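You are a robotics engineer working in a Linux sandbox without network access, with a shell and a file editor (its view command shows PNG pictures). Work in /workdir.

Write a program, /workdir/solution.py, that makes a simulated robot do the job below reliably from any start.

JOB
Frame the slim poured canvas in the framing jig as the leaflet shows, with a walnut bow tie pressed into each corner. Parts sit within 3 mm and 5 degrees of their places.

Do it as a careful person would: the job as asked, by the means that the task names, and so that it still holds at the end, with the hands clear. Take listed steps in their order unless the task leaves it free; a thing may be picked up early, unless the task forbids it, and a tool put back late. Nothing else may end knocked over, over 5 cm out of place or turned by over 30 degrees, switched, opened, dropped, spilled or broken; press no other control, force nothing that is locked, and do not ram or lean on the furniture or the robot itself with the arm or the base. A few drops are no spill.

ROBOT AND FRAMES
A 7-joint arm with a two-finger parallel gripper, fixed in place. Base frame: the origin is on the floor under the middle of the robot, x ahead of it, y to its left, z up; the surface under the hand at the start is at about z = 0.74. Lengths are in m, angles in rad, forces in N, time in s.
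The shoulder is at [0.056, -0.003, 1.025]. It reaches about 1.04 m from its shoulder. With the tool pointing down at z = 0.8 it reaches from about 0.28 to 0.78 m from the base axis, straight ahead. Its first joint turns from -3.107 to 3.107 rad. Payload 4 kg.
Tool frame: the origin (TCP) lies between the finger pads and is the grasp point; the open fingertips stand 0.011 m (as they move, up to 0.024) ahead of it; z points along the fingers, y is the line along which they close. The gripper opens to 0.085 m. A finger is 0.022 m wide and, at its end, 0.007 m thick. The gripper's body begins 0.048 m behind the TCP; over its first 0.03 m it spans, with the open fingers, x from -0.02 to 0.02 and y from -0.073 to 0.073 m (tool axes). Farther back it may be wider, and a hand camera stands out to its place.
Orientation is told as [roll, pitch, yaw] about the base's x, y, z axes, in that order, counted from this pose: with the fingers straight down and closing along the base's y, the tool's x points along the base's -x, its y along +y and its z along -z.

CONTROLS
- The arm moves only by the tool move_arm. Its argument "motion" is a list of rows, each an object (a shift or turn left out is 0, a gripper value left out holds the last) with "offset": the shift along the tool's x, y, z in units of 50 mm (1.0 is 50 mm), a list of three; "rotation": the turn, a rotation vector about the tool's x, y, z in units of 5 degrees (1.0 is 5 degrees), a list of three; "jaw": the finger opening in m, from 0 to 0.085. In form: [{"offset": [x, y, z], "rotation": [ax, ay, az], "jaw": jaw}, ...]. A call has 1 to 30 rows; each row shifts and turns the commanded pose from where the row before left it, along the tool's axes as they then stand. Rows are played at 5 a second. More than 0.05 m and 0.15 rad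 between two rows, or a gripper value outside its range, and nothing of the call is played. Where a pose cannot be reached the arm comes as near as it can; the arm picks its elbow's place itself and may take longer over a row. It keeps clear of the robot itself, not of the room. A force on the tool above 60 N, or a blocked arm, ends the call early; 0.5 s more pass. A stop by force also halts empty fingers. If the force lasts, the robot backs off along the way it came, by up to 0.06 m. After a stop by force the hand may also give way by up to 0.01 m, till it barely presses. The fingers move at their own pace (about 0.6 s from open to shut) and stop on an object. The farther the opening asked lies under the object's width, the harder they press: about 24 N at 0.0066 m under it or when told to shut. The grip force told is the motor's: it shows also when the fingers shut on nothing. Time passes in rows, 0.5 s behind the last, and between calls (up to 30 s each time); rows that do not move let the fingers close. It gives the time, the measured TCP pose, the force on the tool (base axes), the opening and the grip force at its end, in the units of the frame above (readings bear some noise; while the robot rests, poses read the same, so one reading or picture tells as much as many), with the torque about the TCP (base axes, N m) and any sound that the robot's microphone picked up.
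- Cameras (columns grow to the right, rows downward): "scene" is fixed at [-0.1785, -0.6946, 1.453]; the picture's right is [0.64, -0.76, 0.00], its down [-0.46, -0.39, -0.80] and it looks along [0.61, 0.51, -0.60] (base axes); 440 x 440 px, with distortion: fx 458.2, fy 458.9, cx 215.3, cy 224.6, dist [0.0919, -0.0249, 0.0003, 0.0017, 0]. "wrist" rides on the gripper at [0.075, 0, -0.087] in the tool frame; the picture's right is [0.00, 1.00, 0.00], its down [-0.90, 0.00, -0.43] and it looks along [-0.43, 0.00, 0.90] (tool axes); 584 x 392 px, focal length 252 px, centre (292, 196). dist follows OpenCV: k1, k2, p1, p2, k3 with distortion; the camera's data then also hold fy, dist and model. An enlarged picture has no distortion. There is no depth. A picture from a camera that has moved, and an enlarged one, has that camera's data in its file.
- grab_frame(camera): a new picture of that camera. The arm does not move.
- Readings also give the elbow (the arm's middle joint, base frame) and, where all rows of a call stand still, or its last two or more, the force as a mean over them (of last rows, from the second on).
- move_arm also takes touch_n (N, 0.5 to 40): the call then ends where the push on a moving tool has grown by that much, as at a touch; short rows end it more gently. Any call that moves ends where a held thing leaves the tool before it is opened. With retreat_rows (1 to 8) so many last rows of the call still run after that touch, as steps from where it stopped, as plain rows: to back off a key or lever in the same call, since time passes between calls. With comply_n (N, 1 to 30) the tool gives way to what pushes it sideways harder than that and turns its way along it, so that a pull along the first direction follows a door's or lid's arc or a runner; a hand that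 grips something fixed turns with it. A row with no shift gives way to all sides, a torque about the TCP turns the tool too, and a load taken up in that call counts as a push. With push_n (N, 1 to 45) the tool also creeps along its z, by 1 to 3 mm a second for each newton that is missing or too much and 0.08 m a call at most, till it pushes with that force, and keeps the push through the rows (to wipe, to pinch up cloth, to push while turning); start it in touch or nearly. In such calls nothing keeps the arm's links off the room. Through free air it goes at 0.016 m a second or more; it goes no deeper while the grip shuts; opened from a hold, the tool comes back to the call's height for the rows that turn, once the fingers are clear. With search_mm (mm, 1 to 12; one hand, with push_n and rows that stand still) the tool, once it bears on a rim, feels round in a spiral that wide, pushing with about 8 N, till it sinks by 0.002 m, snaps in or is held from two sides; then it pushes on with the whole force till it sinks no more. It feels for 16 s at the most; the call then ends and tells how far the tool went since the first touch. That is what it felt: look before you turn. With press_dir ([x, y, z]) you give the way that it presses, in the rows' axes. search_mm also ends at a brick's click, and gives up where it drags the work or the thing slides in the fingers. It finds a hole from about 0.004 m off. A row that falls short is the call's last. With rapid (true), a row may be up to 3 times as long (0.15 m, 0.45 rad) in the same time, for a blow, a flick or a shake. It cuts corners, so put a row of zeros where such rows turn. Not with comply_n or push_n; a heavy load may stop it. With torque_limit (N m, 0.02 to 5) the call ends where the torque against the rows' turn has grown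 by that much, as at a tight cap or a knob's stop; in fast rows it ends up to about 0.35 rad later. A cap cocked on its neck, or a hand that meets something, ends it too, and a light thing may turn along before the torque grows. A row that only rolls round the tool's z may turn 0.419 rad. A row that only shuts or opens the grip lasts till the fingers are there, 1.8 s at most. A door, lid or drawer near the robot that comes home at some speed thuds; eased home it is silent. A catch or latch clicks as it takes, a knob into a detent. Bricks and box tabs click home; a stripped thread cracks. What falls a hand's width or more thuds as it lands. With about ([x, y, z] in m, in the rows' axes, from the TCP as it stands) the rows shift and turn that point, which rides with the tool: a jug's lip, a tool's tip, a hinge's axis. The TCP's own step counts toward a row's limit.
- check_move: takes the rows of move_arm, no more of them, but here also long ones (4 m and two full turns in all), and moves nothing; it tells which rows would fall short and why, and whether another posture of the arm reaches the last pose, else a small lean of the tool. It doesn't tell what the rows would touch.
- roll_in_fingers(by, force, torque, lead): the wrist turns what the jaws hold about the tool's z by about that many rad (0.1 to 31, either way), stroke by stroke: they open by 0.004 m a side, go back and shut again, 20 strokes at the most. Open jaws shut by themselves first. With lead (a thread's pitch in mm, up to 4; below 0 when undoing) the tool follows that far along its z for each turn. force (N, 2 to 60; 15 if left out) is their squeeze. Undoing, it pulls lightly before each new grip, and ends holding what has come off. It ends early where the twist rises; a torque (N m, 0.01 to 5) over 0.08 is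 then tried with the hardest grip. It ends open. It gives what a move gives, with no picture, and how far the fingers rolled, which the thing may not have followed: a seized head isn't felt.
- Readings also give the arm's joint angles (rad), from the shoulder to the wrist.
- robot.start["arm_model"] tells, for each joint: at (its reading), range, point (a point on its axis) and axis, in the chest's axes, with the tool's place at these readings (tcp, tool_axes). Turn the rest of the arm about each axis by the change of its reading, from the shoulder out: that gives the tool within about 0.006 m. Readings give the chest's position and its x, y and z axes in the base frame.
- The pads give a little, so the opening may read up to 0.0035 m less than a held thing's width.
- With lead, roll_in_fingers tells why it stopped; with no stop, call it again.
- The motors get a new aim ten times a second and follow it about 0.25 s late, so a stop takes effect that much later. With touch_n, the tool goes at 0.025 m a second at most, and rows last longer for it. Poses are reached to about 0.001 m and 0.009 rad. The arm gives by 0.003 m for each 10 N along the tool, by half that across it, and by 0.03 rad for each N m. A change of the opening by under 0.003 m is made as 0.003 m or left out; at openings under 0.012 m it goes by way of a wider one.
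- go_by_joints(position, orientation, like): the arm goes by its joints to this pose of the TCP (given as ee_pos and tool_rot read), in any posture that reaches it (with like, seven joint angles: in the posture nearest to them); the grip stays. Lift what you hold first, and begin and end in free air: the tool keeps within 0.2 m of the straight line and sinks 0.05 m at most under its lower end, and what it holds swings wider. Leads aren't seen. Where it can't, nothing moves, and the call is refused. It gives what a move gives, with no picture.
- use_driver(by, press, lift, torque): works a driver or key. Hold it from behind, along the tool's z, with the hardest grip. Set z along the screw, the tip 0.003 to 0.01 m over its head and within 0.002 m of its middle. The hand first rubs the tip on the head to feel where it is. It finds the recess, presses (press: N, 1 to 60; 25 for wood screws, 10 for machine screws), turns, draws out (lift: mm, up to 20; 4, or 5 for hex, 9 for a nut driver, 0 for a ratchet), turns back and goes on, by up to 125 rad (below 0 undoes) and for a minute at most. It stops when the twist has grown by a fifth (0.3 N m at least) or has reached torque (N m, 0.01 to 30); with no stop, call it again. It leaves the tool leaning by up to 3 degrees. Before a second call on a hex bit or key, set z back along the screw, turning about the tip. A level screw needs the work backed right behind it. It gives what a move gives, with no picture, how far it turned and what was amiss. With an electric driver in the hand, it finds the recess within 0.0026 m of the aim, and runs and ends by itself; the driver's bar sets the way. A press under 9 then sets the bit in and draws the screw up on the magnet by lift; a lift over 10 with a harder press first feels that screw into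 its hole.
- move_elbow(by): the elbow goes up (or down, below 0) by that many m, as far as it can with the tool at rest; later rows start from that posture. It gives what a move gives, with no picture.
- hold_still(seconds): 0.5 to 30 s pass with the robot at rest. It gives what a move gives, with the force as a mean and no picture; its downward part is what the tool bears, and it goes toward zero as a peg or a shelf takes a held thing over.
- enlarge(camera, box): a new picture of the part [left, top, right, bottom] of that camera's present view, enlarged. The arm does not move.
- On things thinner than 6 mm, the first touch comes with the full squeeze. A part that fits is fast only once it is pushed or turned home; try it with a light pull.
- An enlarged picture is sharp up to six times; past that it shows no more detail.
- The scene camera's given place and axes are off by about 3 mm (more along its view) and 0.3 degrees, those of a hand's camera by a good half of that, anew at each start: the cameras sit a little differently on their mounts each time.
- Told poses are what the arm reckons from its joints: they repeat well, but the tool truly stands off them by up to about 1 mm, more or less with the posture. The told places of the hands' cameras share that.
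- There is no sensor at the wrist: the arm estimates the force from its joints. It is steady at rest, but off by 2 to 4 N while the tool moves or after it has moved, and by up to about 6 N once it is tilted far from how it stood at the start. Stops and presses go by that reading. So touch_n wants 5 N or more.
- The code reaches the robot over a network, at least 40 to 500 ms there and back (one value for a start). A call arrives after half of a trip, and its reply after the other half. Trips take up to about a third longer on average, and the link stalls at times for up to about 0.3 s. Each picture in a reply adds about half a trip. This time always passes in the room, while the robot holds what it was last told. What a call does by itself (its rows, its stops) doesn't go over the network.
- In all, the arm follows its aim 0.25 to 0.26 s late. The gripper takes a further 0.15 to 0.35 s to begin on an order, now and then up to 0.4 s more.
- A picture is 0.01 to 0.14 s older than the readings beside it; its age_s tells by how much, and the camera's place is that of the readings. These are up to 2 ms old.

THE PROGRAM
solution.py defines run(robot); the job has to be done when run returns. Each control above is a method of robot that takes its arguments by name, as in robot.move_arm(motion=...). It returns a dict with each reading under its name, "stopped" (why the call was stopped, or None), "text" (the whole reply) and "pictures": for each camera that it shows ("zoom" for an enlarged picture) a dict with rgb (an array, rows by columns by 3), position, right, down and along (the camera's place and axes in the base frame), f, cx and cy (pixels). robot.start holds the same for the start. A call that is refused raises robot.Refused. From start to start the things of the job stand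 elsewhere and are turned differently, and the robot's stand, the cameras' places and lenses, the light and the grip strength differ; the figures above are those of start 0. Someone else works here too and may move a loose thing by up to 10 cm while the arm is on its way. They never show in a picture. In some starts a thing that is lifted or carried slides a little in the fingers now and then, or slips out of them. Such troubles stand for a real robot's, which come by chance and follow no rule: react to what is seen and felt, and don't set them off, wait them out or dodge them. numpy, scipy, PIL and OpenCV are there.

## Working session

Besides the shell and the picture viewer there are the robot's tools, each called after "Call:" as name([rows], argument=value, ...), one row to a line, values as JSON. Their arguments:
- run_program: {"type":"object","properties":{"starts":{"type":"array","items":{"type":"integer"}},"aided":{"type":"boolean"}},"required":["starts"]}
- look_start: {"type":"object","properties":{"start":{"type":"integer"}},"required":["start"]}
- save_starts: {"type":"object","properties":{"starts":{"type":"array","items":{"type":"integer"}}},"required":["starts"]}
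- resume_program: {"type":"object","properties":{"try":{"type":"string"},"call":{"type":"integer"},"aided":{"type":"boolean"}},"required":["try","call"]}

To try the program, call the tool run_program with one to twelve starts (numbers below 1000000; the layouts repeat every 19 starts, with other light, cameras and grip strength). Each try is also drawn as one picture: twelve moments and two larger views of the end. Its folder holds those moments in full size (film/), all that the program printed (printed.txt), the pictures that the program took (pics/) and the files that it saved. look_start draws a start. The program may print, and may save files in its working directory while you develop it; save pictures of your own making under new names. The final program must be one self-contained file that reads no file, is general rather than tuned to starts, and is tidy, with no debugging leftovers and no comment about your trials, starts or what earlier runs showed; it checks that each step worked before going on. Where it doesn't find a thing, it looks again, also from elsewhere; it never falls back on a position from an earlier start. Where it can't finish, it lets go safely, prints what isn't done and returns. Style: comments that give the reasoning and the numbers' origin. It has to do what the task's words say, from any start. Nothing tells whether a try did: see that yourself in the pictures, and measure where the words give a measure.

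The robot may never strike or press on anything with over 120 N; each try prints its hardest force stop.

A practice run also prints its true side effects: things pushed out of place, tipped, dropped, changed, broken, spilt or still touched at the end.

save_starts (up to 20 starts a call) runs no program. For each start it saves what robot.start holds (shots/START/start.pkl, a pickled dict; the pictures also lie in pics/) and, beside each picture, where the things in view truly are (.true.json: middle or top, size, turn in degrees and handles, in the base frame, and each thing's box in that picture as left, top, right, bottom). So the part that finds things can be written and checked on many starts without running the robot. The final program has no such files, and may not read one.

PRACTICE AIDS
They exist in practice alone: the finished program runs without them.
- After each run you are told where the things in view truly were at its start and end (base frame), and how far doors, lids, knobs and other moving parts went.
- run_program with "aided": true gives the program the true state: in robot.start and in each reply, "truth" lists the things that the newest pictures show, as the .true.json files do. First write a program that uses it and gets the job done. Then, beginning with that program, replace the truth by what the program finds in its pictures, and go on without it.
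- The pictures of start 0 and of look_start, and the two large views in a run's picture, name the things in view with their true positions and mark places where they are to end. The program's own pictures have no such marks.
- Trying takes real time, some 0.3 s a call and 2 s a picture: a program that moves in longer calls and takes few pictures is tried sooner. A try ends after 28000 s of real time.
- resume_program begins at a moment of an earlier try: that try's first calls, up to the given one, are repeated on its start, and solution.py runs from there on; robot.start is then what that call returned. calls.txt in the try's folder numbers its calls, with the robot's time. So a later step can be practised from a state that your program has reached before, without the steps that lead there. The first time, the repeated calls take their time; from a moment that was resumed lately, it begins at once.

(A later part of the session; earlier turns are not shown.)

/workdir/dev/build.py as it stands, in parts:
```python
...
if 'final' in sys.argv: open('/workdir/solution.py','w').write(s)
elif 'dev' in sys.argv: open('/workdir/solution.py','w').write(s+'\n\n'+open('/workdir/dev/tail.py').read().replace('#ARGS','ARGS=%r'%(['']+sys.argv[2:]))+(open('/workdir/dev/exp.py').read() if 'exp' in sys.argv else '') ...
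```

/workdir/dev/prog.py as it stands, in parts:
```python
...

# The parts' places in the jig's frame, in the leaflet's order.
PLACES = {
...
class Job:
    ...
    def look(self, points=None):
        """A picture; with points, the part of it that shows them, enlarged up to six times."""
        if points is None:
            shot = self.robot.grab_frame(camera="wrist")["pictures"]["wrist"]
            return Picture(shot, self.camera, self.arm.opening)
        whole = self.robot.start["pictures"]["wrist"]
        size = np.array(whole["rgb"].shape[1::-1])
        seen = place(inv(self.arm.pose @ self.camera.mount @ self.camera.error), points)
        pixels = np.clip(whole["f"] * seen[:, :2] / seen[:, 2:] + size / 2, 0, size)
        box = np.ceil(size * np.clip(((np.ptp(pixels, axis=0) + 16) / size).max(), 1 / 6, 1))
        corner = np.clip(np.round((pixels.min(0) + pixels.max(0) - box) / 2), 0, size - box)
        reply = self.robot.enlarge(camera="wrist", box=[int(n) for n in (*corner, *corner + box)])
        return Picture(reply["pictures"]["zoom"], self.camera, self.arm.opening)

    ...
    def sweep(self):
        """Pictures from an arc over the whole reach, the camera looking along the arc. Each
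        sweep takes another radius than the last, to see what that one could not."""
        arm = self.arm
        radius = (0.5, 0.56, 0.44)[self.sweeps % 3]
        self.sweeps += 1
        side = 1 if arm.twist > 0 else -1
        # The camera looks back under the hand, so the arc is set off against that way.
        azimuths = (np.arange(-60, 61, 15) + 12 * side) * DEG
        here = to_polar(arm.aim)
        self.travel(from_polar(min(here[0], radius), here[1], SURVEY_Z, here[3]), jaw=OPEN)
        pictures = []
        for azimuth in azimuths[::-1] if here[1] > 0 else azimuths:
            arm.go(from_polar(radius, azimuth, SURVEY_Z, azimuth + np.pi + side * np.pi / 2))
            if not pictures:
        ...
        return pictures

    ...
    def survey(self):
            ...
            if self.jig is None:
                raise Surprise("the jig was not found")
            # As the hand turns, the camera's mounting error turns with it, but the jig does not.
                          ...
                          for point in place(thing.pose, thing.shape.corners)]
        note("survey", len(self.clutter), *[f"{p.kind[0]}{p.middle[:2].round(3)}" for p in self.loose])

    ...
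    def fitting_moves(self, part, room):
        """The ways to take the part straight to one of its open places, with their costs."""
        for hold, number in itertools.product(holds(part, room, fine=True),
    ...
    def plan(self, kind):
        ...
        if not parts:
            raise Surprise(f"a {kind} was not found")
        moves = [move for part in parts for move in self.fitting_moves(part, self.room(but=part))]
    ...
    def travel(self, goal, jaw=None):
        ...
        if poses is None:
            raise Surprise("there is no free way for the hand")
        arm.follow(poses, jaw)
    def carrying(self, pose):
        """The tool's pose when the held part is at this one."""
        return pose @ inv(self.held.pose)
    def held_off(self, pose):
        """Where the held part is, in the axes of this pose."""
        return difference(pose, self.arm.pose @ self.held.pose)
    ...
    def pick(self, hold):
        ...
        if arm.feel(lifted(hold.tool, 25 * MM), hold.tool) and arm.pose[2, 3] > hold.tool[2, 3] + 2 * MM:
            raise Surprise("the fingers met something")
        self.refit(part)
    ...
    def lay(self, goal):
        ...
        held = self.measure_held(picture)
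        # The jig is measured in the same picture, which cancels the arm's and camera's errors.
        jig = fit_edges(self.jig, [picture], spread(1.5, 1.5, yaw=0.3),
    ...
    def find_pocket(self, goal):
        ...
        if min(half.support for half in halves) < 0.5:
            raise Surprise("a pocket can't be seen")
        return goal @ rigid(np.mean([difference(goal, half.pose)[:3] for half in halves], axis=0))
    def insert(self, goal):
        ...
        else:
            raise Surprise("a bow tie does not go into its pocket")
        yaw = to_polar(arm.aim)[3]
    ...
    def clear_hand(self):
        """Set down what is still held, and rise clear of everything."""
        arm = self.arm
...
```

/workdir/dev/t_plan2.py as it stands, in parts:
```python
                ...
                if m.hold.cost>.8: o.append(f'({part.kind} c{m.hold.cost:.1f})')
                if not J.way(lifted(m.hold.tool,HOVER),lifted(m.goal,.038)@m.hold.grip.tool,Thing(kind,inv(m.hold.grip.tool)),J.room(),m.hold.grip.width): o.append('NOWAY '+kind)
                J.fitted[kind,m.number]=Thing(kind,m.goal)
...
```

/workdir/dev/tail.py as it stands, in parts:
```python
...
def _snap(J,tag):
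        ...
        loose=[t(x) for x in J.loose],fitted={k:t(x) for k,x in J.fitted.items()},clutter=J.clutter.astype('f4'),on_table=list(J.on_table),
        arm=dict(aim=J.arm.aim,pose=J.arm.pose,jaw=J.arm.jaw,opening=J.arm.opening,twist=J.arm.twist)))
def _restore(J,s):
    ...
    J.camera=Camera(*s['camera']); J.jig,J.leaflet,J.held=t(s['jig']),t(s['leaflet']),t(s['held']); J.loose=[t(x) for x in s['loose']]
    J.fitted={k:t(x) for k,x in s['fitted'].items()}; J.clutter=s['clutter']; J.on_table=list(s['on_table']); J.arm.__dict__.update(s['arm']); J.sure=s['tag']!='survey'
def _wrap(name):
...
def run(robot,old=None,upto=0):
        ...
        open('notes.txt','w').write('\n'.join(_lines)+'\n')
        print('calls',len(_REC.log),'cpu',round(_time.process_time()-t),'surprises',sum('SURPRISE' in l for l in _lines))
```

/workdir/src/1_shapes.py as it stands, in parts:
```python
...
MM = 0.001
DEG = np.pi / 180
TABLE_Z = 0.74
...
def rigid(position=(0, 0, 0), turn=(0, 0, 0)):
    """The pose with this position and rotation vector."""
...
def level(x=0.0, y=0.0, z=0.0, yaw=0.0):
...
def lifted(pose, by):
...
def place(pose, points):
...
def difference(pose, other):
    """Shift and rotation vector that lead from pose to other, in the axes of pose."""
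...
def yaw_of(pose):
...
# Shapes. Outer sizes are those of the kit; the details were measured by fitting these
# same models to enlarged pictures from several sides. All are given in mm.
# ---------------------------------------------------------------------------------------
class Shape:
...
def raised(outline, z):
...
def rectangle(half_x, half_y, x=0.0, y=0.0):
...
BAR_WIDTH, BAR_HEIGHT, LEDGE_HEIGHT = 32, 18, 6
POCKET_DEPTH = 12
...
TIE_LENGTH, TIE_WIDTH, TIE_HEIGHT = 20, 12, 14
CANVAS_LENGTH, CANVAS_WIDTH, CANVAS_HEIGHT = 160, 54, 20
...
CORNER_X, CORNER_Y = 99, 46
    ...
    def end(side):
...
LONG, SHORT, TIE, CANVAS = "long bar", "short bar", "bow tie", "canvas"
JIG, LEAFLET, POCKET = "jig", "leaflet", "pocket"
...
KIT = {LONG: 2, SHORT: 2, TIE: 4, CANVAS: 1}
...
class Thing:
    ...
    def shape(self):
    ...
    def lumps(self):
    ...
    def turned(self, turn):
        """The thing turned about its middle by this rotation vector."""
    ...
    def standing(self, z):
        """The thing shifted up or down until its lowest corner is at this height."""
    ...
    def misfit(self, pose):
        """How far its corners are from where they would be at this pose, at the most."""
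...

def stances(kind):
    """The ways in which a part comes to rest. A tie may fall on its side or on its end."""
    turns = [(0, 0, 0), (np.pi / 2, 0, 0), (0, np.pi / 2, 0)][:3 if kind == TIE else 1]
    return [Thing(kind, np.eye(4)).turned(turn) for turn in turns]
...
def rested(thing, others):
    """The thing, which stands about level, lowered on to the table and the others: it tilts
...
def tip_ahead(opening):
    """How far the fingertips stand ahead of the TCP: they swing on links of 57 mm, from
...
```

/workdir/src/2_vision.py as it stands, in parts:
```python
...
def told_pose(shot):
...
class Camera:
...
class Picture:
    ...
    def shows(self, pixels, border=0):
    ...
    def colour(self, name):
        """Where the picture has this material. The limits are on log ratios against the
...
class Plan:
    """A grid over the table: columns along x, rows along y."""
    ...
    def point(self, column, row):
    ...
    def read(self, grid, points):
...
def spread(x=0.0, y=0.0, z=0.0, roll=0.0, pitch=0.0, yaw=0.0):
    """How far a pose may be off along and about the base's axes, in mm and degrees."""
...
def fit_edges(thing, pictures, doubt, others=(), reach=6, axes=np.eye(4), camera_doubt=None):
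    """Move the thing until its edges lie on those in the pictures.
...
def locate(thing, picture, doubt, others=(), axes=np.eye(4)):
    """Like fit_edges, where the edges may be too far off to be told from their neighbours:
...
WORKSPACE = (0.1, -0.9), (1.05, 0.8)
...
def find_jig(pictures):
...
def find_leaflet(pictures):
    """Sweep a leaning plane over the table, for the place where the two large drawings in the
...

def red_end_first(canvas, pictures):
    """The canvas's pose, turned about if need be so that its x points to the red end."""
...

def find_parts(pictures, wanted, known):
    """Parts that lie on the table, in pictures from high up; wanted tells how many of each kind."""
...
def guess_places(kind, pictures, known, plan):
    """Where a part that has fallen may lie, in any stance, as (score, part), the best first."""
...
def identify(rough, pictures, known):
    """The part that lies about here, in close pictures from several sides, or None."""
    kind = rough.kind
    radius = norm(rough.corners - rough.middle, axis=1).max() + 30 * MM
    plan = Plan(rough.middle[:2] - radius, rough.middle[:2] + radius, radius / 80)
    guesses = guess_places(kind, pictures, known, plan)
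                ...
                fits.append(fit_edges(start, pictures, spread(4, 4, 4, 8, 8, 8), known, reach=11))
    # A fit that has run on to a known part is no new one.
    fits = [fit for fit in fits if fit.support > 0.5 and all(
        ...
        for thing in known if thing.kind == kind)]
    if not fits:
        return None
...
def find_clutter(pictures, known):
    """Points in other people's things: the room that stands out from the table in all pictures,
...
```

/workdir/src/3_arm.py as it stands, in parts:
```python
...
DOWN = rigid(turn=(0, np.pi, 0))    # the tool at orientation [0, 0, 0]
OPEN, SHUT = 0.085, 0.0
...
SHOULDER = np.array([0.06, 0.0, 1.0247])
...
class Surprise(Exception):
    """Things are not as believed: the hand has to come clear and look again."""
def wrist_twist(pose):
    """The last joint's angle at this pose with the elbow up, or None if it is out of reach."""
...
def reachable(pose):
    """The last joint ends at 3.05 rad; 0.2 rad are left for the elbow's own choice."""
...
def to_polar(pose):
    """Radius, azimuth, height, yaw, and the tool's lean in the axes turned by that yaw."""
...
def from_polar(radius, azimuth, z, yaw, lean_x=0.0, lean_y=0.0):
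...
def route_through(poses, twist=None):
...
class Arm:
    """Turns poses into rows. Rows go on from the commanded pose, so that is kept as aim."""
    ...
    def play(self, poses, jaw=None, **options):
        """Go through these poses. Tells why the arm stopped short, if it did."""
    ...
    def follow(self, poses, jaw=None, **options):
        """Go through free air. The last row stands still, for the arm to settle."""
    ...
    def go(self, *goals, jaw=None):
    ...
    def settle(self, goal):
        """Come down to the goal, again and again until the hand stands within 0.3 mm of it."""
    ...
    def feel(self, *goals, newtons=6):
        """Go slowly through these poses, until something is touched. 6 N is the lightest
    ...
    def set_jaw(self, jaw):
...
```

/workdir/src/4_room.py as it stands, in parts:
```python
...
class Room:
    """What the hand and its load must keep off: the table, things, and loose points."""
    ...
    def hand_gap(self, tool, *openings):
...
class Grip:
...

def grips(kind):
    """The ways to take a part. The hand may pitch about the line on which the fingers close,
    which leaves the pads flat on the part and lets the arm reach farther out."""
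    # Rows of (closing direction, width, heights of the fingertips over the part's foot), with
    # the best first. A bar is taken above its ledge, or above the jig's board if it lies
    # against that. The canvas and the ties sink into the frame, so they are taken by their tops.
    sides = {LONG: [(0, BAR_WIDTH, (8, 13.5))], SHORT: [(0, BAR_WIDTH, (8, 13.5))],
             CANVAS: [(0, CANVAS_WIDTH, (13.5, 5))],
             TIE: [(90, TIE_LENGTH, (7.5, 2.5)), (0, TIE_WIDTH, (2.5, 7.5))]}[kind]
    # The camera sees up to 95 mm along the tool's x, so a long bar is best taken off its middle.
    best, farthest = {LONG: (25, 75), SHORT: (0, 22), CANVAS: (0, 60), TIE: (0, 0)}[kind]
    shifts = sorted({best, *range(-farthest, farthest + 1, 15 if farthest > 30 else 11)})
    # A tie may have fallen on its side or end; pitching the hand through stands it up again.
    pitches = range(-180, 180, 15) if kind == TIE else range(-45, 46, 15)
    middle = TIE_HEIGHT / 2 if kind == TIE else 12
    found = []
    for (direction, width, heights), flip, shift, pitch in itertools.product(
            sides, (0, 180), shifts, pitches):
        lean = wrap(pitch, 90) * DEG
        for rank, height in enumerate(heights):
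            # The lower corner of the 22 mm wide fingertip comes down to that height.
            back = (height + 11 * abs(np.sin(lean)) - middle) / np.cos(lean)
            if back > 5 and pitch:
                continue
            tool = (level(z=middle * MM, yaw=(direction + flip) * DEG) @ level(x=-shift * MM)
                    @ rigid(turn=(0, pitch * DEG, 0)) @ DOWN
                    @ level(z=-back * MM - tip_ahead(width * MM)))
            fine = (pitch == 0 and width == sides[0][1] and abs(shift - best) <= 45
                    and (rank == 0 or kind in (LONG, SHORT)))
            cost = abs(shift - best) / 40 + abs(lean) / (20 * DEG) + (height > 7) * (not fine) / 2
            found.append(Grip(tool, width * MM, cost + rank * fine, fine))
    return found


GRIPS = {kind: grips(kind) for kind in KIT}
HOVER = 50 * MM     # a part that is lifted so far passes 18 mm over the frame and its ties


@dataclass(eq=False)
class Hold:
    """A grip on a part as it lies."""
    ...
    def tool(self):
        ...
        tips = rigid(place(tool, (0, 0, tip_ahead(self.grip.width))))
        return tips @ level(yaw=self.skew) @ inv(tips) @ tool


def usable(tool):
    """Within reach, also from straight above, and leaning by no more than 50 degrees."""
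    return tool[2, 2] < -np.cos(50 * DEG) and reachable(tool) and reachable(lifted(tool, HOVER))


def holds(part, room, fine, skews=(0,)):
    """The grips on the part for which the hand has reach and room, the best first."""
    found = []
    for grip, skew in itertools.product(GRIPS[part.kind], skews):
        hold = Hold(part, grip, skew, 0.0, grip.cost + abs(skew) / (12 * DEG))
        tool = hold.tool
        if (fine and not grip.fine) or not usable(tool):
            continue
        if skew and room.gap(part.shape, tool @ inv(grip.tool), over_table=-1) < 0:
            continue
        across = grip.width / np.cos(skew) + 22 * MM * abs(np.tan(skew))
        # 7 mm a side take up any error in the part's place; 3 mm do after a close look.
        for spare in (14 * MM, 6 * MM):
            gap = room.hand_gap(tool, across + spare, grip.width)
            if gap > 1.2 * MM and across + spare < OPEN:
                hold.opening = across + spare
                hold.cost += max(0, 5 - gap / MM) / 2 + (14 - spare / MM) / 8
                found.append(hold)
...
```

```bash
cd /workdir && python - <<'EOF'
import re
p='src/4_room.py'; s=open(p).read()
a=s.index('def grips(kind):'); b=s.index('GRIPS = {kind')
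s=s[:a]+'''def grips(kind):
    """The ways to take a part. The hand may lean about the line on which the fingers close,
    which leaves the pads flat on the part and lets the arm reach farther out."""
    # Rows of (turn of the closing line, width, heights of the fingertips over the part's foot),
    # the best first. A bar is taken above its ledge, or above the jig's board if it lies against
    # that. The canvas and the ties sink into the frame, so they are taken by their tops.
    sides = {LONG: [((0, 0, 0), BAR_WIDTH, (8, 13.5))], SHORT: [((0, 0, 0), BAR_WIDTH, (8, 13.5))],
             CANVAS: [((0, 0, 0), CANVAS_WIDTH, (13.5, 5))],
             TIE: [((0, 0, 90), TIE_LENGTH, (7.5, 2.5)), ((0, 0, 0), TIE_WIDTH, (2.5, 7.5)),
                   ((90, 0, 0), TIE_HEIGHT, (2.5, 7.5))]}[kind]
    # Shifts from the middle. The camera sees up to 95 mm along the tool's x, so a long bar is
    # best taken off its middle. Within the leeway the fingers pass between the jig's stops.
    best, leeway, shifts = {
        LONG: (25, 45, (25, *range(-75, 76, 15))), SHORT: (0, 11, range(-22, 23, 11)),
        CANVAS: (0, 45, range(-60, 61, 15)), TIE: (0, 0, (-7, 0, 7))}[kind]
    # A tie may have fallen on its side or its end, so it is taken from all round.
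    quarters, middle = (range(4), TIE_HEIGHT / 2) if kind == TIE else ((0,), 12)
    found = []
    for (turn, width, heights), flip, quarter, shift, lean in itertools.product(
            sides, (0, np.pi), quarters, shifts, np.arange(-45, 46, 15) * DEG):
        for rank, height in enumerate(heights):
            # The lower corner of the 22 mm wide fingertip comes down to that height.
            back = (height + 11 * abs(np.sin(lean)) - middle) / np.cos(lean)
            if back > 5 and lean:
                continue
            tool = (rigid((0, 0, middle * MM), np.array(turn) * DEG) @ level(yaw=flip)
                    @ rigid(turn=(0, quarter * np.pi / 2, 0))
                    @ rigid((-shift * MM, 0, 0), (0, lean, 0)) @ DOWN
                    @ level(z=-back * MM - tip_ahead(width * MM)))
            fine = (lean == quarter == 0 and width == sides[0][1] and abs(shift - best) <= leeway
                    and (rank == 0 or kind in (LONG, SHORT)))
            cost = abs(shift - best) / 40 + abs(lean) / (20 * DEG) + (height > 7) * (not fine) / 2
            found.append(Grip(tool, width * MM, cost + rank * fine, fine))
    return found


'''+s[b:]
s=s.replace('''        return tips @ level(yaw=self.skew) @ inv(tips) @ tool
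''','''        return tips @ level(yaw=self.skew) @ inv(tips) @ tool

    @property
    def across(self):
        """The opening at which the fingers first touch the part."""
        return self.grip.width / np.cos(self.skew) + 22 * MM * abs(np.tan(self.skew))

    @property
    def held(self):
        """The part as it will sit in the tool frame."""
        return Thing(self.part.kind, inv(self.grip.tool))
''')
s=s.replace('''        across = grip.width / np.cos(skew) + 22 * MM * abs(np.tan(skew))
''','')
s=s.replace('''            gap = room.hand_gap(tool, across + spare, grip.width)
            if gap > 1.2 * MM and across + spare < OPEN:
                hold.opening = across + spare
''','''            hold.opening = hold.across + spare
            gap = room.hand_gap(tool, hold.opening, grip.width)
            if gap > 1.2 * MM and hold.opening < OPEN:
''')
s=s.replace('''        hold = Hold(part, grip, skew, 0.0, grip.cost + abs(skew) / (12 * DEG))
        tool = hold.tool
        if (fine and not grip.fine) or not usable(tool):
            continue
''','''        hold = Hold(part, grip, skew, 0.0, grip.cost + abs(skew) / (12 * DEG))
        if (fine and not grip.fine) or not usable(tool := hold.tool):
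            continue
''')
s+='''

def releases(held, upright):
    """The poses, but for their place and yaw, in which the hand can set a held part down."""
    turns = [(0, 0, 0)]
    if held.kind == TIE:
        # A tie is the same upside down. It may also be left on a side or on an end.
        turns += [(180, 0, 0), (90, 0, 0), (-90, 0, 0), (0, 90, 0), (0, -90, 0)][:1 if upright else 5]
    # Let go at a lean of 15 degrees, a tie rights itself.
    poses = [rigid(turn=np.array(turn) * DEG) @ rigid(turn=held.pose[1, :3] * lean * DEG)
             for turn in turns for lean in ((0, 15, -15) if held.kind == TIE else (0,))]
    return [Thing(held.kind, pose).standing(TABLE_Z).pose for pose in poses
            if (pose @ inv(held.pose))[2, 2] < -np.cos(50 * DEG)]


def find_way(start, goal, held, room, *openings, twist=None):
    """Poses from start to goal by the first of some ever wider detours that has room."""
    def gap(pose):
        load = room.gap(held.shape, pose @ held.pose, -1) if held else room.AMPLE
        return min(load, room.hand_gap(pose, *openings))

    needed = min(12 * MM, gap(start), gap(goal)) - 1 * MM
    for radius, z in ((1, 0), (0.62, 0), (0.5, 0), (0.62, 0.88), (0.42, 0.88), (0.5, SURVEY_Z)):
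        stops = []
        for pose in (start, goal):
            polar = to_polar(pose)
            if polar[0] > radius or polar[2] < z:
                stops.append(from_polar(min(polar[0], radius), polar[1], max(polar[2], z),
                                        *polar[3:6 if held else 4]))
        poses = route_through([start, *stops, goal], twist)
        if poses and all(gap(pose) > needed for pose in poses):
            return poses
    return None
'''
s=s.replace('''HOVER = 50 * MM     # a part that is lifted so far passes 18 mm over the frame and its ties
''','''HOVER = 50 * MM     # a part that is lifted so far passes 18 mm over the frame and its ties
SURVEY_Z = 1.08     # at this height the fingertips pass 6 cm over the leaflet
''')
open(p,'w').write(s)

p='src/1_shapes.py'; s=open(p).read()
s=s.replace('''

def stances(kind):''','''
    def overlaps(self, others):
        """Whether it would lie inside other things, so that it can't truly be there."""
        middles = [lump.mean(0) for lump in self.lumps()]
        inside = [(place(inv(other.pose), middles) @ faces[:, :3].T + faces[:, 3]).max(1) < 0
                  for other in others for faces in other.shape.faces]
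        return np.any(inside, axis=0).mean() > 0.3


def stances(kind):''')
open(p,'w').write(s)

p='src/2_vision.py'; s=open(p).read()
a=s.index('def red_end_first'); b=s.index('def find_parts')
s=s[:a]+'''def colour_share(pictures, colour, pose, patch):
    """How much of a patch of points (in mm from the pose) has this colour, where it shows."""
    votes = []
    for picture in pictures:
        pixels = picture.pixels(place(pose, patch.reshape(3, -1).T * MM))
        column, row = np.rint(pixels[picture.shows(pixels)]).astype(int).T
        votes += list(picture.colour(colour)[row, column])
    return sum(votes) / max(len(votes), 1)


def red_end_first(canvas, pictures):
    """The canvas's pose, turned about if need be so that its x points to the red end."""
    patch = np.mgrid[45:76:3, -20:21:4, CANVAS_HEIGHT:CANVAS_HEIGHT + 1]
    return max((canvas.pose, canvas.pose @ level(yaw=np.pi)),
               key=lambda pose: colour_share(pictures, "red", pose, patch))


def shows_tie(pictures, pose):
    """Whether there is walnut where a tie's top should be. An empty pocket shows pine."""
    patch = np.mgrid[-8:9, -2:3, TIE_HEIGHT:TIE_HEIGHT + 1]
    return colour_share(pictures, "walnut", pose, patch) > 0.5


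'''+s[b:]
s=s.replace('''    radius = norm(rough.corners - rough.middle, axis=1).max() + 30 * MM
''','''    radius = 2 * norm(rough.corners - rough.middle, axis=1).max() + 20 * MM
''')
a=s.index('    # A fit that has run on to a known part'); b=s.index('    if not fits:')
s=s[:a]+'''    fits = [fit for fit in fits if fit.support > 0.5 and not Thing(kind, fit.pose).overlaps(known)]
'''+s[b:]
open(p,'w').write(s)
EOF
cat > src/5_job.py <<'EOF'


# ---------------------------------------------------------------------------------------
# The job
# ---------------------------------------------------------------------------------------

# The parts' places in the jig's frame, in the leaflet's order. A tie's x points into the short bar.
PLACES = {
    LONG: [level(0, -CORNER_Y * MM), level(0, CORNER_Y * MM, yaw=np.pi)],
    SHORT: [level(CORNER_X * MM, yaw=np.pi / 2), level(-CORNER_X * MM, yaw=-np.pi / 2)],
    TIE: [level(i * CORNER_X * MM, j * CORNER_Y * MM, (BAR_HEIGHT - POCKET_DEPTH) * MM,
                np.arctan2(-j, i)) for i in (1, -1) for j in (-1, 1)],
    CANVAS: [level(z=LEDGE_HEIGHT * MM)]}
RIM = POCKET_DEPTH * MM
CAUGHT = RIM - 3.5 * MM     # a tie whose foot is lower than this is well past the pocket's mouth


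def note(*a):
    pass


def d6(a, b):
    return difference(a, b) * np.repeat([1e3, 57.3], 3)


def bars_at(corner):
    """The places of the short and the long bar that meet at a tie's place."""
    return (SHORT, corner // 2), (LONG, corner % 2)


def lies_in(part, goal):
    """The job allows 3 mm and 5 degrees; the rest is left for the error of the measurement."""
    if part.kind == TIE:
        x, y, z = place(inv(goal), part.middle)
        return np.hypot(x, y) < 3 * MM and z - TIE_HEIGHT / 2 * MM < CAUGHT
    off = difference(goal, part.pose)
    return norm(off[:3]) < 2.2 * MM and norm(off[3:]) < 2.5 * DEG


@dataclass
class Move:
    hold: Hold
    goal: np.ndarray    # where the part is to go
    number: int = None  # of its place in the jig; None if it goes to a spot on the table


class Job:
    def __init__(self, robot):
        self.robot, self.arm = robot, Arm(robot)
        mount = inv(self.arm.pose) @ told_pose(robot.start["pictures"]["wrist"])
        self.camera = Camera(mount, np.eye(4), None)
        self.jig = self.leaflet = None
        self.loose, self.clutter = [], np.zeros((0, 3))
        self.fitted = {}        # (kind, number of the place): the part in it
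        self.held = None        # a Thing whose pose is in the tool frame
        self.on_table = []      # points where things have been seen to lie
        self.ghosts = []        # parts that seemed to be there, but were not on a closer look
        self.examined = None    # the part that was last seen from several sides
        self.sweeps = 0
        self.sure = False       # whether the loose parts are known
        self.checked = True     # whether the fitted parts are known to be in place

    def things(self, but=None):
        everything = [self.jig, self.leaflet, *self.fitted.values(), *self.loose]
        return [thing for thing in everything if thing is not None and thing is not but]

    def room(self, but=None):
        return Room(self.things(but), self.clutter)

    def goal(self, kind, number):
        return self.jig.pose @ PLACES[kind][number]

    def open_places(self, kind):
        return [i for i in range(KIT[kind]) if (kind, i) not in self.fitted]

    def missing(self, kind):
        return len(self.open_places(kind)) - sum(part.kind == kind for part in self.loose)

    def on_top(self):
        """Loose parts that lie on something. On the table no middle is higher than 10 mm."""
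        return [part for part in self.loose if part.middle[2] > TABLE_Z + 13 * MM]

    def ghosts_at(self, part):
        return sum(ghost.kind == part.kind and norm(ghost.middle[:2] - part.middle[:2]) < 15 * MM
                   for ghost in self.ghosts)

    # ----- Looking -----

    def look(self, points=None):
        """A picture; with points, the part of it that shows them, enlarged up to six times."""
        if points is None:
            shot = self.robot.grab_frame(camera="wrist")["pictures"]["wrist"]
            return Picture(shot, self.camera, self.arm.opening)
        whole = self.robot.start["pictures"]["wrist"]
        size = np.array(whole["rgb"].shape[1::-1])
        seen = place(inv(self.arm.pose @ self.camera.mount @ self.camera.error), points)
        pixels = np.clip(whole["f"] * seen[:, :2] / seen[:, 2:] + size / 2, 0, size)
        box = np.ceil(size * np.clip(((np.ptp(pixels, axis=0) + 16) / size).max(), 1 / 6, 1))
        corner = np.clip(np.round((pixels.min(0) + pixels.max(0) - box) / 2), 0, size - box)
        reply = self.robot.enlarge(camera="wrist", box=[int(n) for n in (*corner, *corner + box)])
        return Picture(reply["pictures"]["zoom"], self.camera, self.arm.opening)

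    def sweep(self):
        """Pictures from an arc over the whole reach, the camera looking along the arc. Each
        sweep takes another radius than the last, to see what that one could not."""
        arm = self.arm
        radius = (0.5, 0.56, 0.44)[self.sweeps % 3]
        self.sweeps += 1
        side = 1 if arm.twist > 0 else -1
        # The camera looks back under the hand, so the arc is set off against that way.
        azimuths = (np.arange(-60, 61, 15) + 12 * side) * DEG
        here = to_polar(arm.aim)
        self.travel(from_polar(min(here[0], radius), here[1], SURVEY_Z, here[3]), OPEN)
        pictures = []
        for azimuth in azimuths[::-1] if here[1] > 0 else azimuths:
            arm.go(from_polar(radius, azimuth, SURVEY_Z, azimuth + np.pi + side * np.pi / 2))
            if not pictures:
                arm.read(self.robot.move_elbow(by=0.3))
            pictures.append(self.look())
        return pictures

    def look_round(self, thing):
        """Close pictures of the thing and what is round it, with the hand turned three ways."""
        middle, room, pictures = thing.middle, self.room(), []
        outward = level(*middle, np.arctan2(middle[1] - SHOULDER[1], middle[0] - SHOULDER[0]))
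        surround = place(outward, raised(rectangle(0.04, 0.04), 0)) if thing.kind == TIE else None
        for twist in np.array([90, 0, -90]) * DEG * (1 if self.arm.twist > 0 else -1):
            for distance, lean in itertools.product((0.15, 0.22, 0.3), (0, 15, -15, 30, 45)):
                # The middle of the picture lies 5 cm to the side of the tool's axis.
                tool = (outward @ rigid(turn=(0, -lean * DEG, 0)) @ level(yaw=np.pi + twist)
                        @ DOWN @ level(0.05, 0, -distance))
                if (reachable(tool) and room.hand_gap(tool, OPEN) >= room.AMPLE
                        and (poses := self.way_to(tool, OPEN))):
                    self.arm.follow(poses, OPEN)
                    pictures.append(self.look(surround))
                    break
        return pictures

    def examine(self, rough):
        """Find out whether a part lies about here, and how."""
        self.examined = identify(rough, self.look_round(rough), self.things())
        note("examine", rough.kind, rough.middle * 1e3, *((self.examined.middle * 1e3, self.examined.pose[2, :3], yaw_of(self.examined.pose) / DEG) if self.examined else ["nothing"]))
        if self.examined:
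            self.loose.append(self.examined)
        else:
            self.ghosts.append(rough)
        return self.examined

    def search(self, kind, pictures, plan):
        """Examine the likeliest places for a part that is missing."""
        guesses = [(score - 0.15 * self.ghosts_at(guess), guess)
                   for score, guess in guess_places(kind, pictures, self.things(), plan)
                   if score > 0.25 and not guess.overlaps(self.things())]
        for _ in range(3):
            if guesses and self.missing(kind):
                note("guess", max(score for score, _ in guesses))
                best = max(guesses, key=lambda guess: guess[0])[1]
                self.examine(best)
                guesses = [(score, guess) for score, guess in guesses
                           if norm(guess.middle[:2] - best.middle[:2]) > 25 * MM]

    def survey(self, kind):
        """Find everything afresh, and search on if a part of this kind is not on the table."""
        pictures = self.sweep()
        self.loose = []
        if self.camera.grey is None:
            # Most of what lies ahead of the fingers is bare table.
            self.camera.grey = np.median(
                [picture.rgb[:220:4, 150:430:4] for picture in pictures], axis=(0, 1, 2))
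        self.leaflet = self.leaflet or find_leaflet(pictures)
        if self.jig is None:
            self.jig = find_jig(pictures)
            if self.jig is None:
                raise Surprise("the jig was not found")
            # As the hand turns, the camera's mounting error turns with it, but the jig does not.
            self.jig.pose = fit_edges(self.jig, self.look_round(self.jig), spread(5, 5, yaw=2),
                                      reach=8, camera_doubt=spread(3, 3, 3, 0.3, 0.3, 0.3)).pose
            note("calib", difference(np.eye(4), self.camera.error) * 1e3, self.jig.pose[:2, 3] * 1e3, yaw_of(self.jig.pose) / DEG)
        wanted = {each: self.missing(each) for each in KIT}
        self.loose = [part for part in find_parts(pictures, wanted, self.things())
                      if not self.ghosts_at(part)]
        self.clutter = find_clutter(pictures, self.things())
        self.on_table += [point[:2] for thing in self.things() for point in thing.corners]
        note("survey", len(self.clutter), *[f"{p.kind[0]}{p.middle[:2].round(3)}" for p in self.loose])
        if self.missing(kind):
            # What slips from the fingers mostly lands on the jig or near it.
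            middle = self.jig.middle[:2]
            self.search(kind, self.look_round(self.jig), Plan(middle - 0.22, middle + 0.22, 1.5 * MM))
            if self.missing(kind):
                self.search(kind, pictures, Plan(*WORKSPACE, 2 * MM))
            self.clutter = find_clutter(pictures, self.things())
        self.sure, self.checked = True, not self.fitted

    def in_jig(self, part, pictures):
        """The part as it lies in the jig, or None. The jig is measured in the same pictures."""
        others = [thing for thing in self.things(but=part) if thing is not self.jig]
        jig = fit_edges(self.jig, pictures, spread(1.5, 1.5, yaw=0.3), others + [part], reach=4)
        error = jig.pose @ inv(self.jig.pose)
        fit = fit_edges(Thing(part.kind, error @ part.pose), pictures, spread(2, 2, 0.3, 0.5, 1, 1),
                        self.things(but=part), reach=8)
        note("in jig", part.kind, jig.support, fit.support, fit.seen, d6(part.pose, inv(error) @ fit.pose))
        return Thing(part.kind, inv(error) @ fit.pose) if fit.support > 0.45 else None

    def check_frame(self):
        """Look whether the fitted parts are in place. Bars that hold a tie must be."""
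        pictures = self.look_round(self.jig)
        tied = {bar for kind, number in self.fitted if kind == TIE for bar in bars_at(number)}
        for key, part in list(self.fitted.items()):
            if part.kind == TIE:
                note("tie share", colour_share(pictures, "walnut", part.pose, np.mgrid[-8:9, -2:3, 14:15]))
                seen = part if shows_tie(pictures, part.pose) else None
            else:
                seen = part if key in tied else self.in_jig(part, pictures)
            if seen is None:
                del self.fitted[key]
                raise Surprise(f"a {part.kind} is no longer in its place")
            if not lies_in(seen, self.goal(*key)):
                del self.fitted[key]
                self.loose.append(seen)
        self.checked = True

    # ----- Planning -----

    def fitting_moves(self, part, room):
        """The ways to take the part straight to one of its open places, with their costs."""
        for hold, number in itertools.product(holds(part, room, fine=True),
                                              self.open_places(part.kind)):
            for turn in (0, np.pi) if part.kind == TIE else (0,):
                goal = self.goal(part.kind, number) @ level(yaw=turn)
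                tool = goal @ hold.grip.tool
                if usable(tool) and room.hand_gap(lifted(tool, 20 * MM), hold.opening) > 3 * MM:
                    yield hold.cost + abs(wrist_twist(tool)) / 10, Move(hold, goal, number)

    def free_spots(self, held, width, start, room, upright):
        """Poses on the table, the nearest first, in which a part that is held at start can be
        set down and easily taken again. A table is convex, so all between things is table."""
        table = ConvexHull(self.on_table).equations
        here = to_polar(start)
        spots = sorted(
            itertools.product(np.arange(0.34, 0.69, 0.035), here[1] + np.arange(-8, 9) * 0.07,
                              np.arange(-12, 12) * 15 * DEG),
            key=lambda s: abs(np.hypot(s[0] - here[0], (s[1] - here[1]) * s[0]) - 0.05) + abs(s[2]) / 25)
        for release, (radius, azimuth, turn) in itertools.product(releases(held, upright), spots):
            x, y = from_polar(radius, azimuth, 0, 0)[:2, 3]
            spot = level(x, y, 0, here[3] + turn - to_polar(release @ inv(held.pose))[3]) @ release
            tool = spot @ inv(held.pose)
            lying = Thing(held.kind, level(x, y, TABLE_Z, yaw_of(spot)))
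            if ((table @ (x, y, 1)).max() < 0 and usable(tool)
                    and room.gap(held.shape, spot, over_table=-1) >= room.AMPLE
                    and room.hand_gap(tool, width + 12 * MM) > 5 * MM
                    and any(cost < 1.2 for cost, _ in self.fitting_moves(lying, room))):
                yield spot

    def free_spot(self, held, width, start, room, upright=False):
        for spot in itertools.islice(self.free_spots(held, width, start, room, upright), 20):
            if find_way(start, lifted(spot @ inv(held.pose), HOVER), held, room, width):
                return spot
        return None

    def plan(self, kind):
        """The next move toward fitting a part of this kind. What lies on top goes first."""
        parts = self.on_top() or [part for part in self.loose if part.kind == kind]
        if not parts:
            raise Surprise(f"a {kind} was not found")
        moves = [move for part in parts if part.kind == kind
                 for move in self.fitting_moves(part, self.room(but=part))]
        if moves:
            return min(moves, key=lambda move: move[0])[1]
        # A part that lies too far, too near or awkwardly is first set upright where it is easy
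        # to take; failing that, it is moved there as it lies, or else one that is in its way is.
        neighbours = [other for other in self.loose if other not in parts
                      and Room(parts).gap(other.shape, other.pose, over_table=-1) < 20 * MM]
        for group, upright in ((parts, True), (parts, False), (neighbours, False)):
            for skew, part in itertools.product(np.array([0, 15, 30, 45]) * DEG, group):
                room = self.room(but=part)
                for hold in [hold for hold in holds(part, room, False, {skew, -skew})
                             if releases(hold.held, upright)][:6]:
                    spot = self.free_spot(hold.held, hold.grip.width, lifted(hold.tool, HOVER),
                                          room, upright)
                    if spot is not None:
                        return Move(hold, spot)
        raise Surprise(f"the hand can't get at a {parts[0].kind}")

    # ----- Handling -----

    def way_to(self, goal, jaw=None):
        arm = self.arm
        return find_way(arm.aim, goal, self.held, self.room(), arm.opening,
                        arm.opening if jaw is None else jaw, twist=arm.twist)

    def travel(self, goal, jaw=None):
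        poses = self.way_to(goal, jaw)
        if poses is None:
            raise Surprise("there is no free way for the hand")
        self.arm.follow(poses, jaw)

    def carrying(self, pose):
        """The tool's pose when the held part is at this one."""
        return pose @ inv(self.held.pose)

    def held_off(self, pose):
        """Where the held part is, in the axes of this pose."""
        return difference(pose, self.arm.pose @ self.held.pose)

    def refit(self, part):
        """Measure the part in an enlarged picture. Tells how far off it was; inf if not seen."""
        fit = locate(part, self.look(part.corners), spread(3, 3, yaw=8 if part.kind == TIE else 2),
                     self.things(but=part))
        note("look", part.kind, fit.support, fit.seen, d6(part.pose, fit.pose)[[0, 1, 5]])
        # Right fits have a support of 0.6 and more; a tie in the wrong stance has about 0.35.
        if fit.support < (0.35 if part is self.examined else 0.55):
            return np.inf
        moved, part.pose = part.misfit(fit.pose), fit.pose
        return moved

    def grasp(self, hold):
        """Shut the fingers on the part. It may be moved at any time, so it is measured from
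        above and again between the fingers. Tells how far off it was, if too far for this hold."""
        arm, part = self.arm, hold.part
        self.travel(lifted(hold.tool, HOVER), OPEN)
        moved = self.refit(part)
        if moved > 4 * MM or not usable(hold.tool):
            return moved
        arm.go(lifted(hold.tool, HOVER - 10 * MM), jaw=hold.opening)
        arm.feel(lifted(hold.tool, 25 * MM), hold.tool)
        if arm.pose[2, 3] > hold.tool[2, 3] + 2 * MM:
            raise Surprise("the fingers met something")
        moved = self.refit(part)
        if moved > 3 * MM:
            arm.go(lifted(arm.aim, HOVER))
            return moved
        arm.set_jaw(SHUT)
        note("grip", arm.opening * 1e3, d6(hold.tool, arm.pose))
        if not hold.grip.width - 3.5 * MM < arm.opening < hold.across + 1.5 * MM:
            raise Surprise(f"the fingers missed a {part.kind}")
        # The pads centre and square the part; along them it stays where it lay.
        off = difference(arm.pose, hold.tool) * (1, 0, 1, 0, 1, 0)
        self.held = Thing(part.kind, rigid(off[:3], off[3:]) @ hold.held.pose)
        arm.load = hold.grip.width
        return None

    def measure_held(self, picture):
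        """Fit the part in the fingers, where it may have slid. One picture hardly tells the
        height of a thing as small as a tie; if that has slid down, the first touch will."""
        held = Thing(self.held.kind, picture.tool @ self.held.pose)
        doubt = spread(3, 0.7, 0.05, 0.3, 4, 0.7) if held.kind == TIE else spread(6, 0.5, 2.5, 0.3, 4, 0.5)
        fit = locate(held, picture, doubt, axes=picture.tool)
        note("held", fit.support, fit.seen, d6(held.pose, fit.pose))
        if fit.support < 0.45:
            raise Surprise(f"a {held.kind} has shifted in the fingers")
        self.held.pose = inv(picture.tool) @ fit.pose
        return Thing(held.kind, fit.pose)

    def let_go(self):
        self.arm.load, self.held = 0.0, None
        self.arm.set_jaw(min(self.arm.opening + 12 * MM, OPEN))

    def set_down(self, spot):
        arm, kind = self.arm, self.held.kind
        self.travel(self.carrying(lifted(spot, HOVER)))
        # A part that hangs askew touches early; a firmer touch brings it level.
        for newtons in (6, 10):
            arm.feel(self.carrying(lifted(spot, -4 * MM)), newtons=newtons)
            note("down", self.held_off(spot)[:3] * 1e3)
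            if norm(self.held_off(spot)[:3]) < 5 * MM:
                break
        self.let_go()
        arm.go(lifted(arm.aim, HOVER))
        part = rested(Thing(kind, spot), self.things())
        self.loose.append(part.turned(np.pi * part.pose[:3, 0]) if part.pose[2, 2] < -0.5 else part)

    def lay(self, goal):
        """Lay a bar or the canvas into the jig, and see how it has come to lie."""
        arm, kind = self.arm, self.held.kind
        for attempt, outward in enumerate((1.4, 0.7, 2.2, 1.4)):
            self.travel(self.carrying(lifted(goal, 38 * MM)))
            picture = self.look()
            held = self.measure_held(picture)
            # The jig is measured in the same picture, which cancels the arm's and camera's errors.
            jig = fit_edges(self.jig, [picture], spread(1.5, 1.5, yaw=0.3),
                            self.things(but=self.jig) + [held], reach=4)
            target = jig.pose @ inv(self.jig.pose) @ goal
            # A short bar keeps clear of the long bars' mitres by coming down a little outside its
            # place, and moves in above the slopes of the stops.
            outward *= MM * (kind == SHORT)
            way = [self.carrying(target @ level(y=-share * outward, z=z * MM))
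                   for share, z in ((1, 24), (1, 11), (0.3, 7.5), (0.15, -5))]
            arm.settle(way[0])
            arm.feel(*way[1:], newtons=7 + 2 * attempt)
            note("laid", d6(target, arm.pose @ self.held.pose), arm.force)
            height = self.held_off(target)[2]
            if height < (2 + attempt) * MM:
                break
            arm.go(lifted(arm.aim, 30 * MM - height))
        else:
            raise Surprise(f"a {kind} does not go into its place")
        self.let_go()
        arm.go(lifted(arm.aim, 30 * MM), lifted(arm.aim, HOVER))
        arm.set_jaw(OPEN)
        part = self.in_jig(Thing(kind, goal), [self.look()])
        if part is None:
            raise Surprise(f"a {kind} does not lie in its place")
        self.loose.append(part)

    def pocket_halves(self, goal, picture, others=()):
        """Where the two bars' halves of a pocket meet the mitre; first that on the goal's x side."""
        halves = [locate(Thing(POCKET, goal @ level(yaw=yaw)), picture, spread(1.2, 1.2), others)
                  for yaw in (0, np.pi)]
        note(" halves", *[x for h in halves for x in (h.support, d6(goal, h.pose)[:2])])
        if min(half.support for half in halves) < 0.5:
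            raise Surprise("a pocket can't be seen")
        return np.array([half.pose[:3, 3] for half in halves])

    def over_pocket(self, goal, height):
        """The hand's pose with its shut fingertips so high over the top of a seated tie."""
        top = level(*goal[:3, 3], yaw_of(goal)) @ level(z=TIE_HEIGHT * MM + tip_ahead(SHUT))
        tools = [top @ level(yaw=quarter * np.pi / 2) @ DOWN for quarter in range(4)]
        return lifted(min(filter(usable, tools),
                          key=lambda tool: norm(difference(self.arm.aim, tool)[3:])), height)

    def true_up(self):
        """The jig leaves each bar free to slide along itself by a few mm. Shift bars until the
        halves of all empty pockets are in line to 1.1 mm; the tie's chamfer does the rest."""
        arm, shifted = self.arm, []
        for _ in range(4):
            wishes, steps = {}, {}
            for corner in self.open_places(TIE):
                goal = self.goal(TIE, corner)
                self.travel(self.over_pocket(goal, 30 * MM), OPEN)
                halves = self.pocket_halves(goal, self.look(pocket_surround(goal)))
                steps[corner] = abs((halves[1] - halves[0]) @ goal[:3, 1])
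                for key, wish in zip(bars_at(corner), halves[::-1] - halves):
                    wishes.setdefault(key, []).append(wish)
            worst = max(steps, key=steps.get)
            if steps[worst] < 1.1 * MM:
                return
            # Of that corner's bars, take the one that is free at both ends; or take them in turn.
            key = max(bars_at(worst), key=lambda key: len(wishes[key]) - 0.6 * shifted.count(key))
            shifted.append(key)
            note("shift", key, np.mean(wishes[key], axis=0) * 1e3)
            bar = self.fitted[key]
            ways = holds(bar, self.room(but=bar), fine=True)
            if ways and self.grasp(ways[0]) is None:
                arm.feel(level(*np.mean(wishes[key], axis=0)[:2]) @ arm.aim, newtons=12)
                self.let_go()
                arm.go(lifted(arm.aim, HOVER))

    def insert(self, goal):
        """Set a tie into its pocket as deep as the fingers allow. Tells where the pocket is."""
        arm = self.arm
        # The chamfer catches 0.6 mm. The picture is least sure along the camera's view, so a tie
        # that lands on the rim is tried again to either side that way (mm away from the camera).
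        for shifts in ((0.3, 0.9, -0.3), (0.3, 1.5, -0.9), (0.6, 0, 2.1), (0.3, -1.5, 1.2)):
            self.travel(self.carrying(lifted(goal, RIM + 22 * MM)))
            picture = self.look(np.vstack([place(arm.pose, self.held.corners), pocket_surround(goal)]))
            halves = self.pocket_halves(goal, picture, [self.measure_held(picture)])
            target = level(*halves.mean(0), yaw_of(goal))
            ahead = -np.r_[arm.aim[:2, 0], 0]
            for shift in shifts:
                arm.settle(self.carrying(level(*ahead * shift * MM) @ lifted(target, RIM + 2 * MM)))
                arm.feel(lifted(arm.aim, -4 * MM), lifted(arm.aim, -8.5 * MM), newtons=8)
                height = self.held_off(target)[2]
                note("  peck", shift, self.held_off(target)[:2] * 1e3 * np.sign(ahead @ target[:3, 1]), (height - RIM) * 1e3, arm.force)
                if height < CAUGHT:
                    self.let_go()
                    arm.go(lifted(arm.aim, 15 * MM))
                    return target
                arm.go(lifted(arm.aim, RIM + 4 * MM - height + max(height - RIM, 0) + arm.pose[2, 3] - arm.aim[2, 3]))
                if height > RIM + 0.8 * MM:
                    # It hangs lower than was thought, so it was seen farther along the line of sight.
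                    sight = self.held.pose[:3, 3] - self.camera.mount[:3, 3]
                    self.held.pose = rigid(sight / sight[2] * (height - RIM)) @ self.held.pose
                    break
        raise Surprise("a bow tie does not go into its pocket")

    def press(self, pocket):
        """Press a tie home with the shut fingers, harder if it stays high, and see that it is in."""
        arm = self.arm
        top = self.over_pocket(pocket, 0)
        self.travel(lifted(top, 14 * MM), SHUT)
        for newtons in (25, 40):
            # The arm gives by 0.3 mm for each newton.
            arm.feel(lifted(top, -newtons / 2 * MM), newtons=newtons)
            proud = arm.pose[2, 3] - top[2, 3]
            note("  press", newtons, proud * 1e3, arm.force)
            if proud < 1.2 * MM:
                break
        arm.go(lifted(top, 15 * MM), lifted(top, 30 * MM))
        arm.set_jaw(OPEN)
        picture = self.look(pocket_surround(pocket))
        note("tie share", colour_share([picture], "walnut", pocket, np.mgrid[-8:9, -2:3, 14:15]))
        if proud > 2.5 * MM or not shows_tie([picture], pocket):
            raise Surprise("a bow tie is not home in its pocket")

    def make(self, move):
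        part = move.hold.part
        note("MOVE", part.kind, move.number, part.middle * 1e3, "->", move.goal[:2, 3] * 1e3, "skew", move.hold.skew / DEG, "lean", np.arccos(min(1, -move.hold.tool[2, 2])) / DEG, "cost", move.hold.cost)
        if part.kind == TIE and move.number is not None and not self.on_top():
            self.true_up()
        moved = self.grasp(move.hold)
        if moved is None:
            self.loose.remove(part)
            self.arm.go(lifted(self.arm.aim, HOVER))
            if move.number is None:
                self.set_down(move.goal)
            elif part.kind == TIE:
                self.press(self.insert(move.goal))
                self.fitted[TIE, move.number] = Thing(TIE, move.goal)
            else:
                self.lay(move.goal)
        elif moved == np.inf:
            self.loose.remove(part)
            if not self.examine(part):
                raise Surprise(f"a {part.kind} is not where it was")

    def clear_hand(self):
        """Set down what is still held, and rise clear of everything."""
        arm = self.arm

        def rise():
            height = np.clip(TABLE_Z + 0.085 - arm.aim[2, 3], 0, HOVER)
            arm.play([lifted(arm.aim, share * height) for share in (0.5, 1, 1)])

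        if arm.load:
            rise()
            spot = self.free_spot(self.held, arm.load, arm.aim, self.room())
            if spot is not None:
                return self.set_down(spot)
            arm.feel(lifted(arm.aim, TABLE_Z - place(arm.aim, self.held.corners)[:, 2].min()))
        if arm.jaw != OPEN:
            self.let_go()
        rise()

    def step(self):
        """Do the next thing. False if nothing is left to do."""
        kind = next((kind for kind in PLACES if self.open_places(kind)), None)
        if not self.sure:
            self.clear_hand()
            self.survey(kind or CANVAS)
            return True
        for part, number in itertools.product(self.loose, self.open_places(kind) if kind else ()):
            if part.kind == kind and lies_in(part, self.goal(kind, number)):
                if kind == TIE:
                    self.press(self.goal(kind, number))
                self.loose.remove(part)
                self.fitted[kind, number] = Thing(kind, self.goal(kind, number))
                self.checked &= kind != CANVAS
                return True
        if not self.checked and not self.on_top():
            self.check_frame()
        elif kind:
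            self.make(self.plan(kind))
        else:
            return False
        return True

    def run(self):
        # The job takes some 20 steps if nothing goes wrong.
        troubles = []
        for _ in range(150):
            try:
                if len(troubles) > 24 or not self.step():
                    break
            except (Surprise, self.robot.Refused) as trouble:
                note("SURPRISE", trouble)
                troubles.append(str(trouble))
                self.sure = False
        for _ in range(3):
            try:
                self.clear_hand()
                here = to_polar(self.arm.aim)
                self.travel(from_polar(0.45, here[1], 1.0, here[3]), OPEN)
                break
            except (Surprise, self.robot.Refused) as trouble:
                troubles.append(str(trouble))
        left = [f"{len(self.open_places(kind))} x {kind}" for kind in KIT if self.open_places(kind)]
        print(f"Not fitted: {', '.join(left)}." if left else "The canvas is framed.")
        if troubles:
            print("On the way:", "; ".join(dict.fromkeys(troubles)))


def pocket_surround(goal):
    return place(goal, raised(rectangle(0.014, 0.008), RIM))


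def run(robot):
    Job(robot).run()
EOF
python - <<'EOF'
p='/workdir/dev/tail.py'; s=open(p).read()
s=s.replace("J.fitted={k:t(x) for k,x in s['fitted'].items()};","J.fitted={(k[0],min(range(KIT[k[0]]),key=lambda n:norm(J.goal(k[0],n)[:2,3]-x[1][:2,3]))):t(x) for k,x in s['fitted'].items()}; J.sweeps=1;")
s=s.replace("twist=J.arm.twist)","twist=J.arm.twist,load=J.arm.load)")
open(p,'w').write(s)
p='/workdir/dev/t_plan2.py'; s=open(p).read()
s=s.replace("not J.way(","not find_way(")
open(p,'w').write(s)
EOF
python dev/build.py && python dev/t_plan2.py 3 5 0
```

```text
3 [9, 'bow tie skew15 lean45 c5.3'] 2
5 [9, 'bow tie skew0 lean15 c0.8', 'bow tie skew0 lean30 c1.5', 'canvas skew30 lean30 c5.0'] 2
0 [9] 2
```

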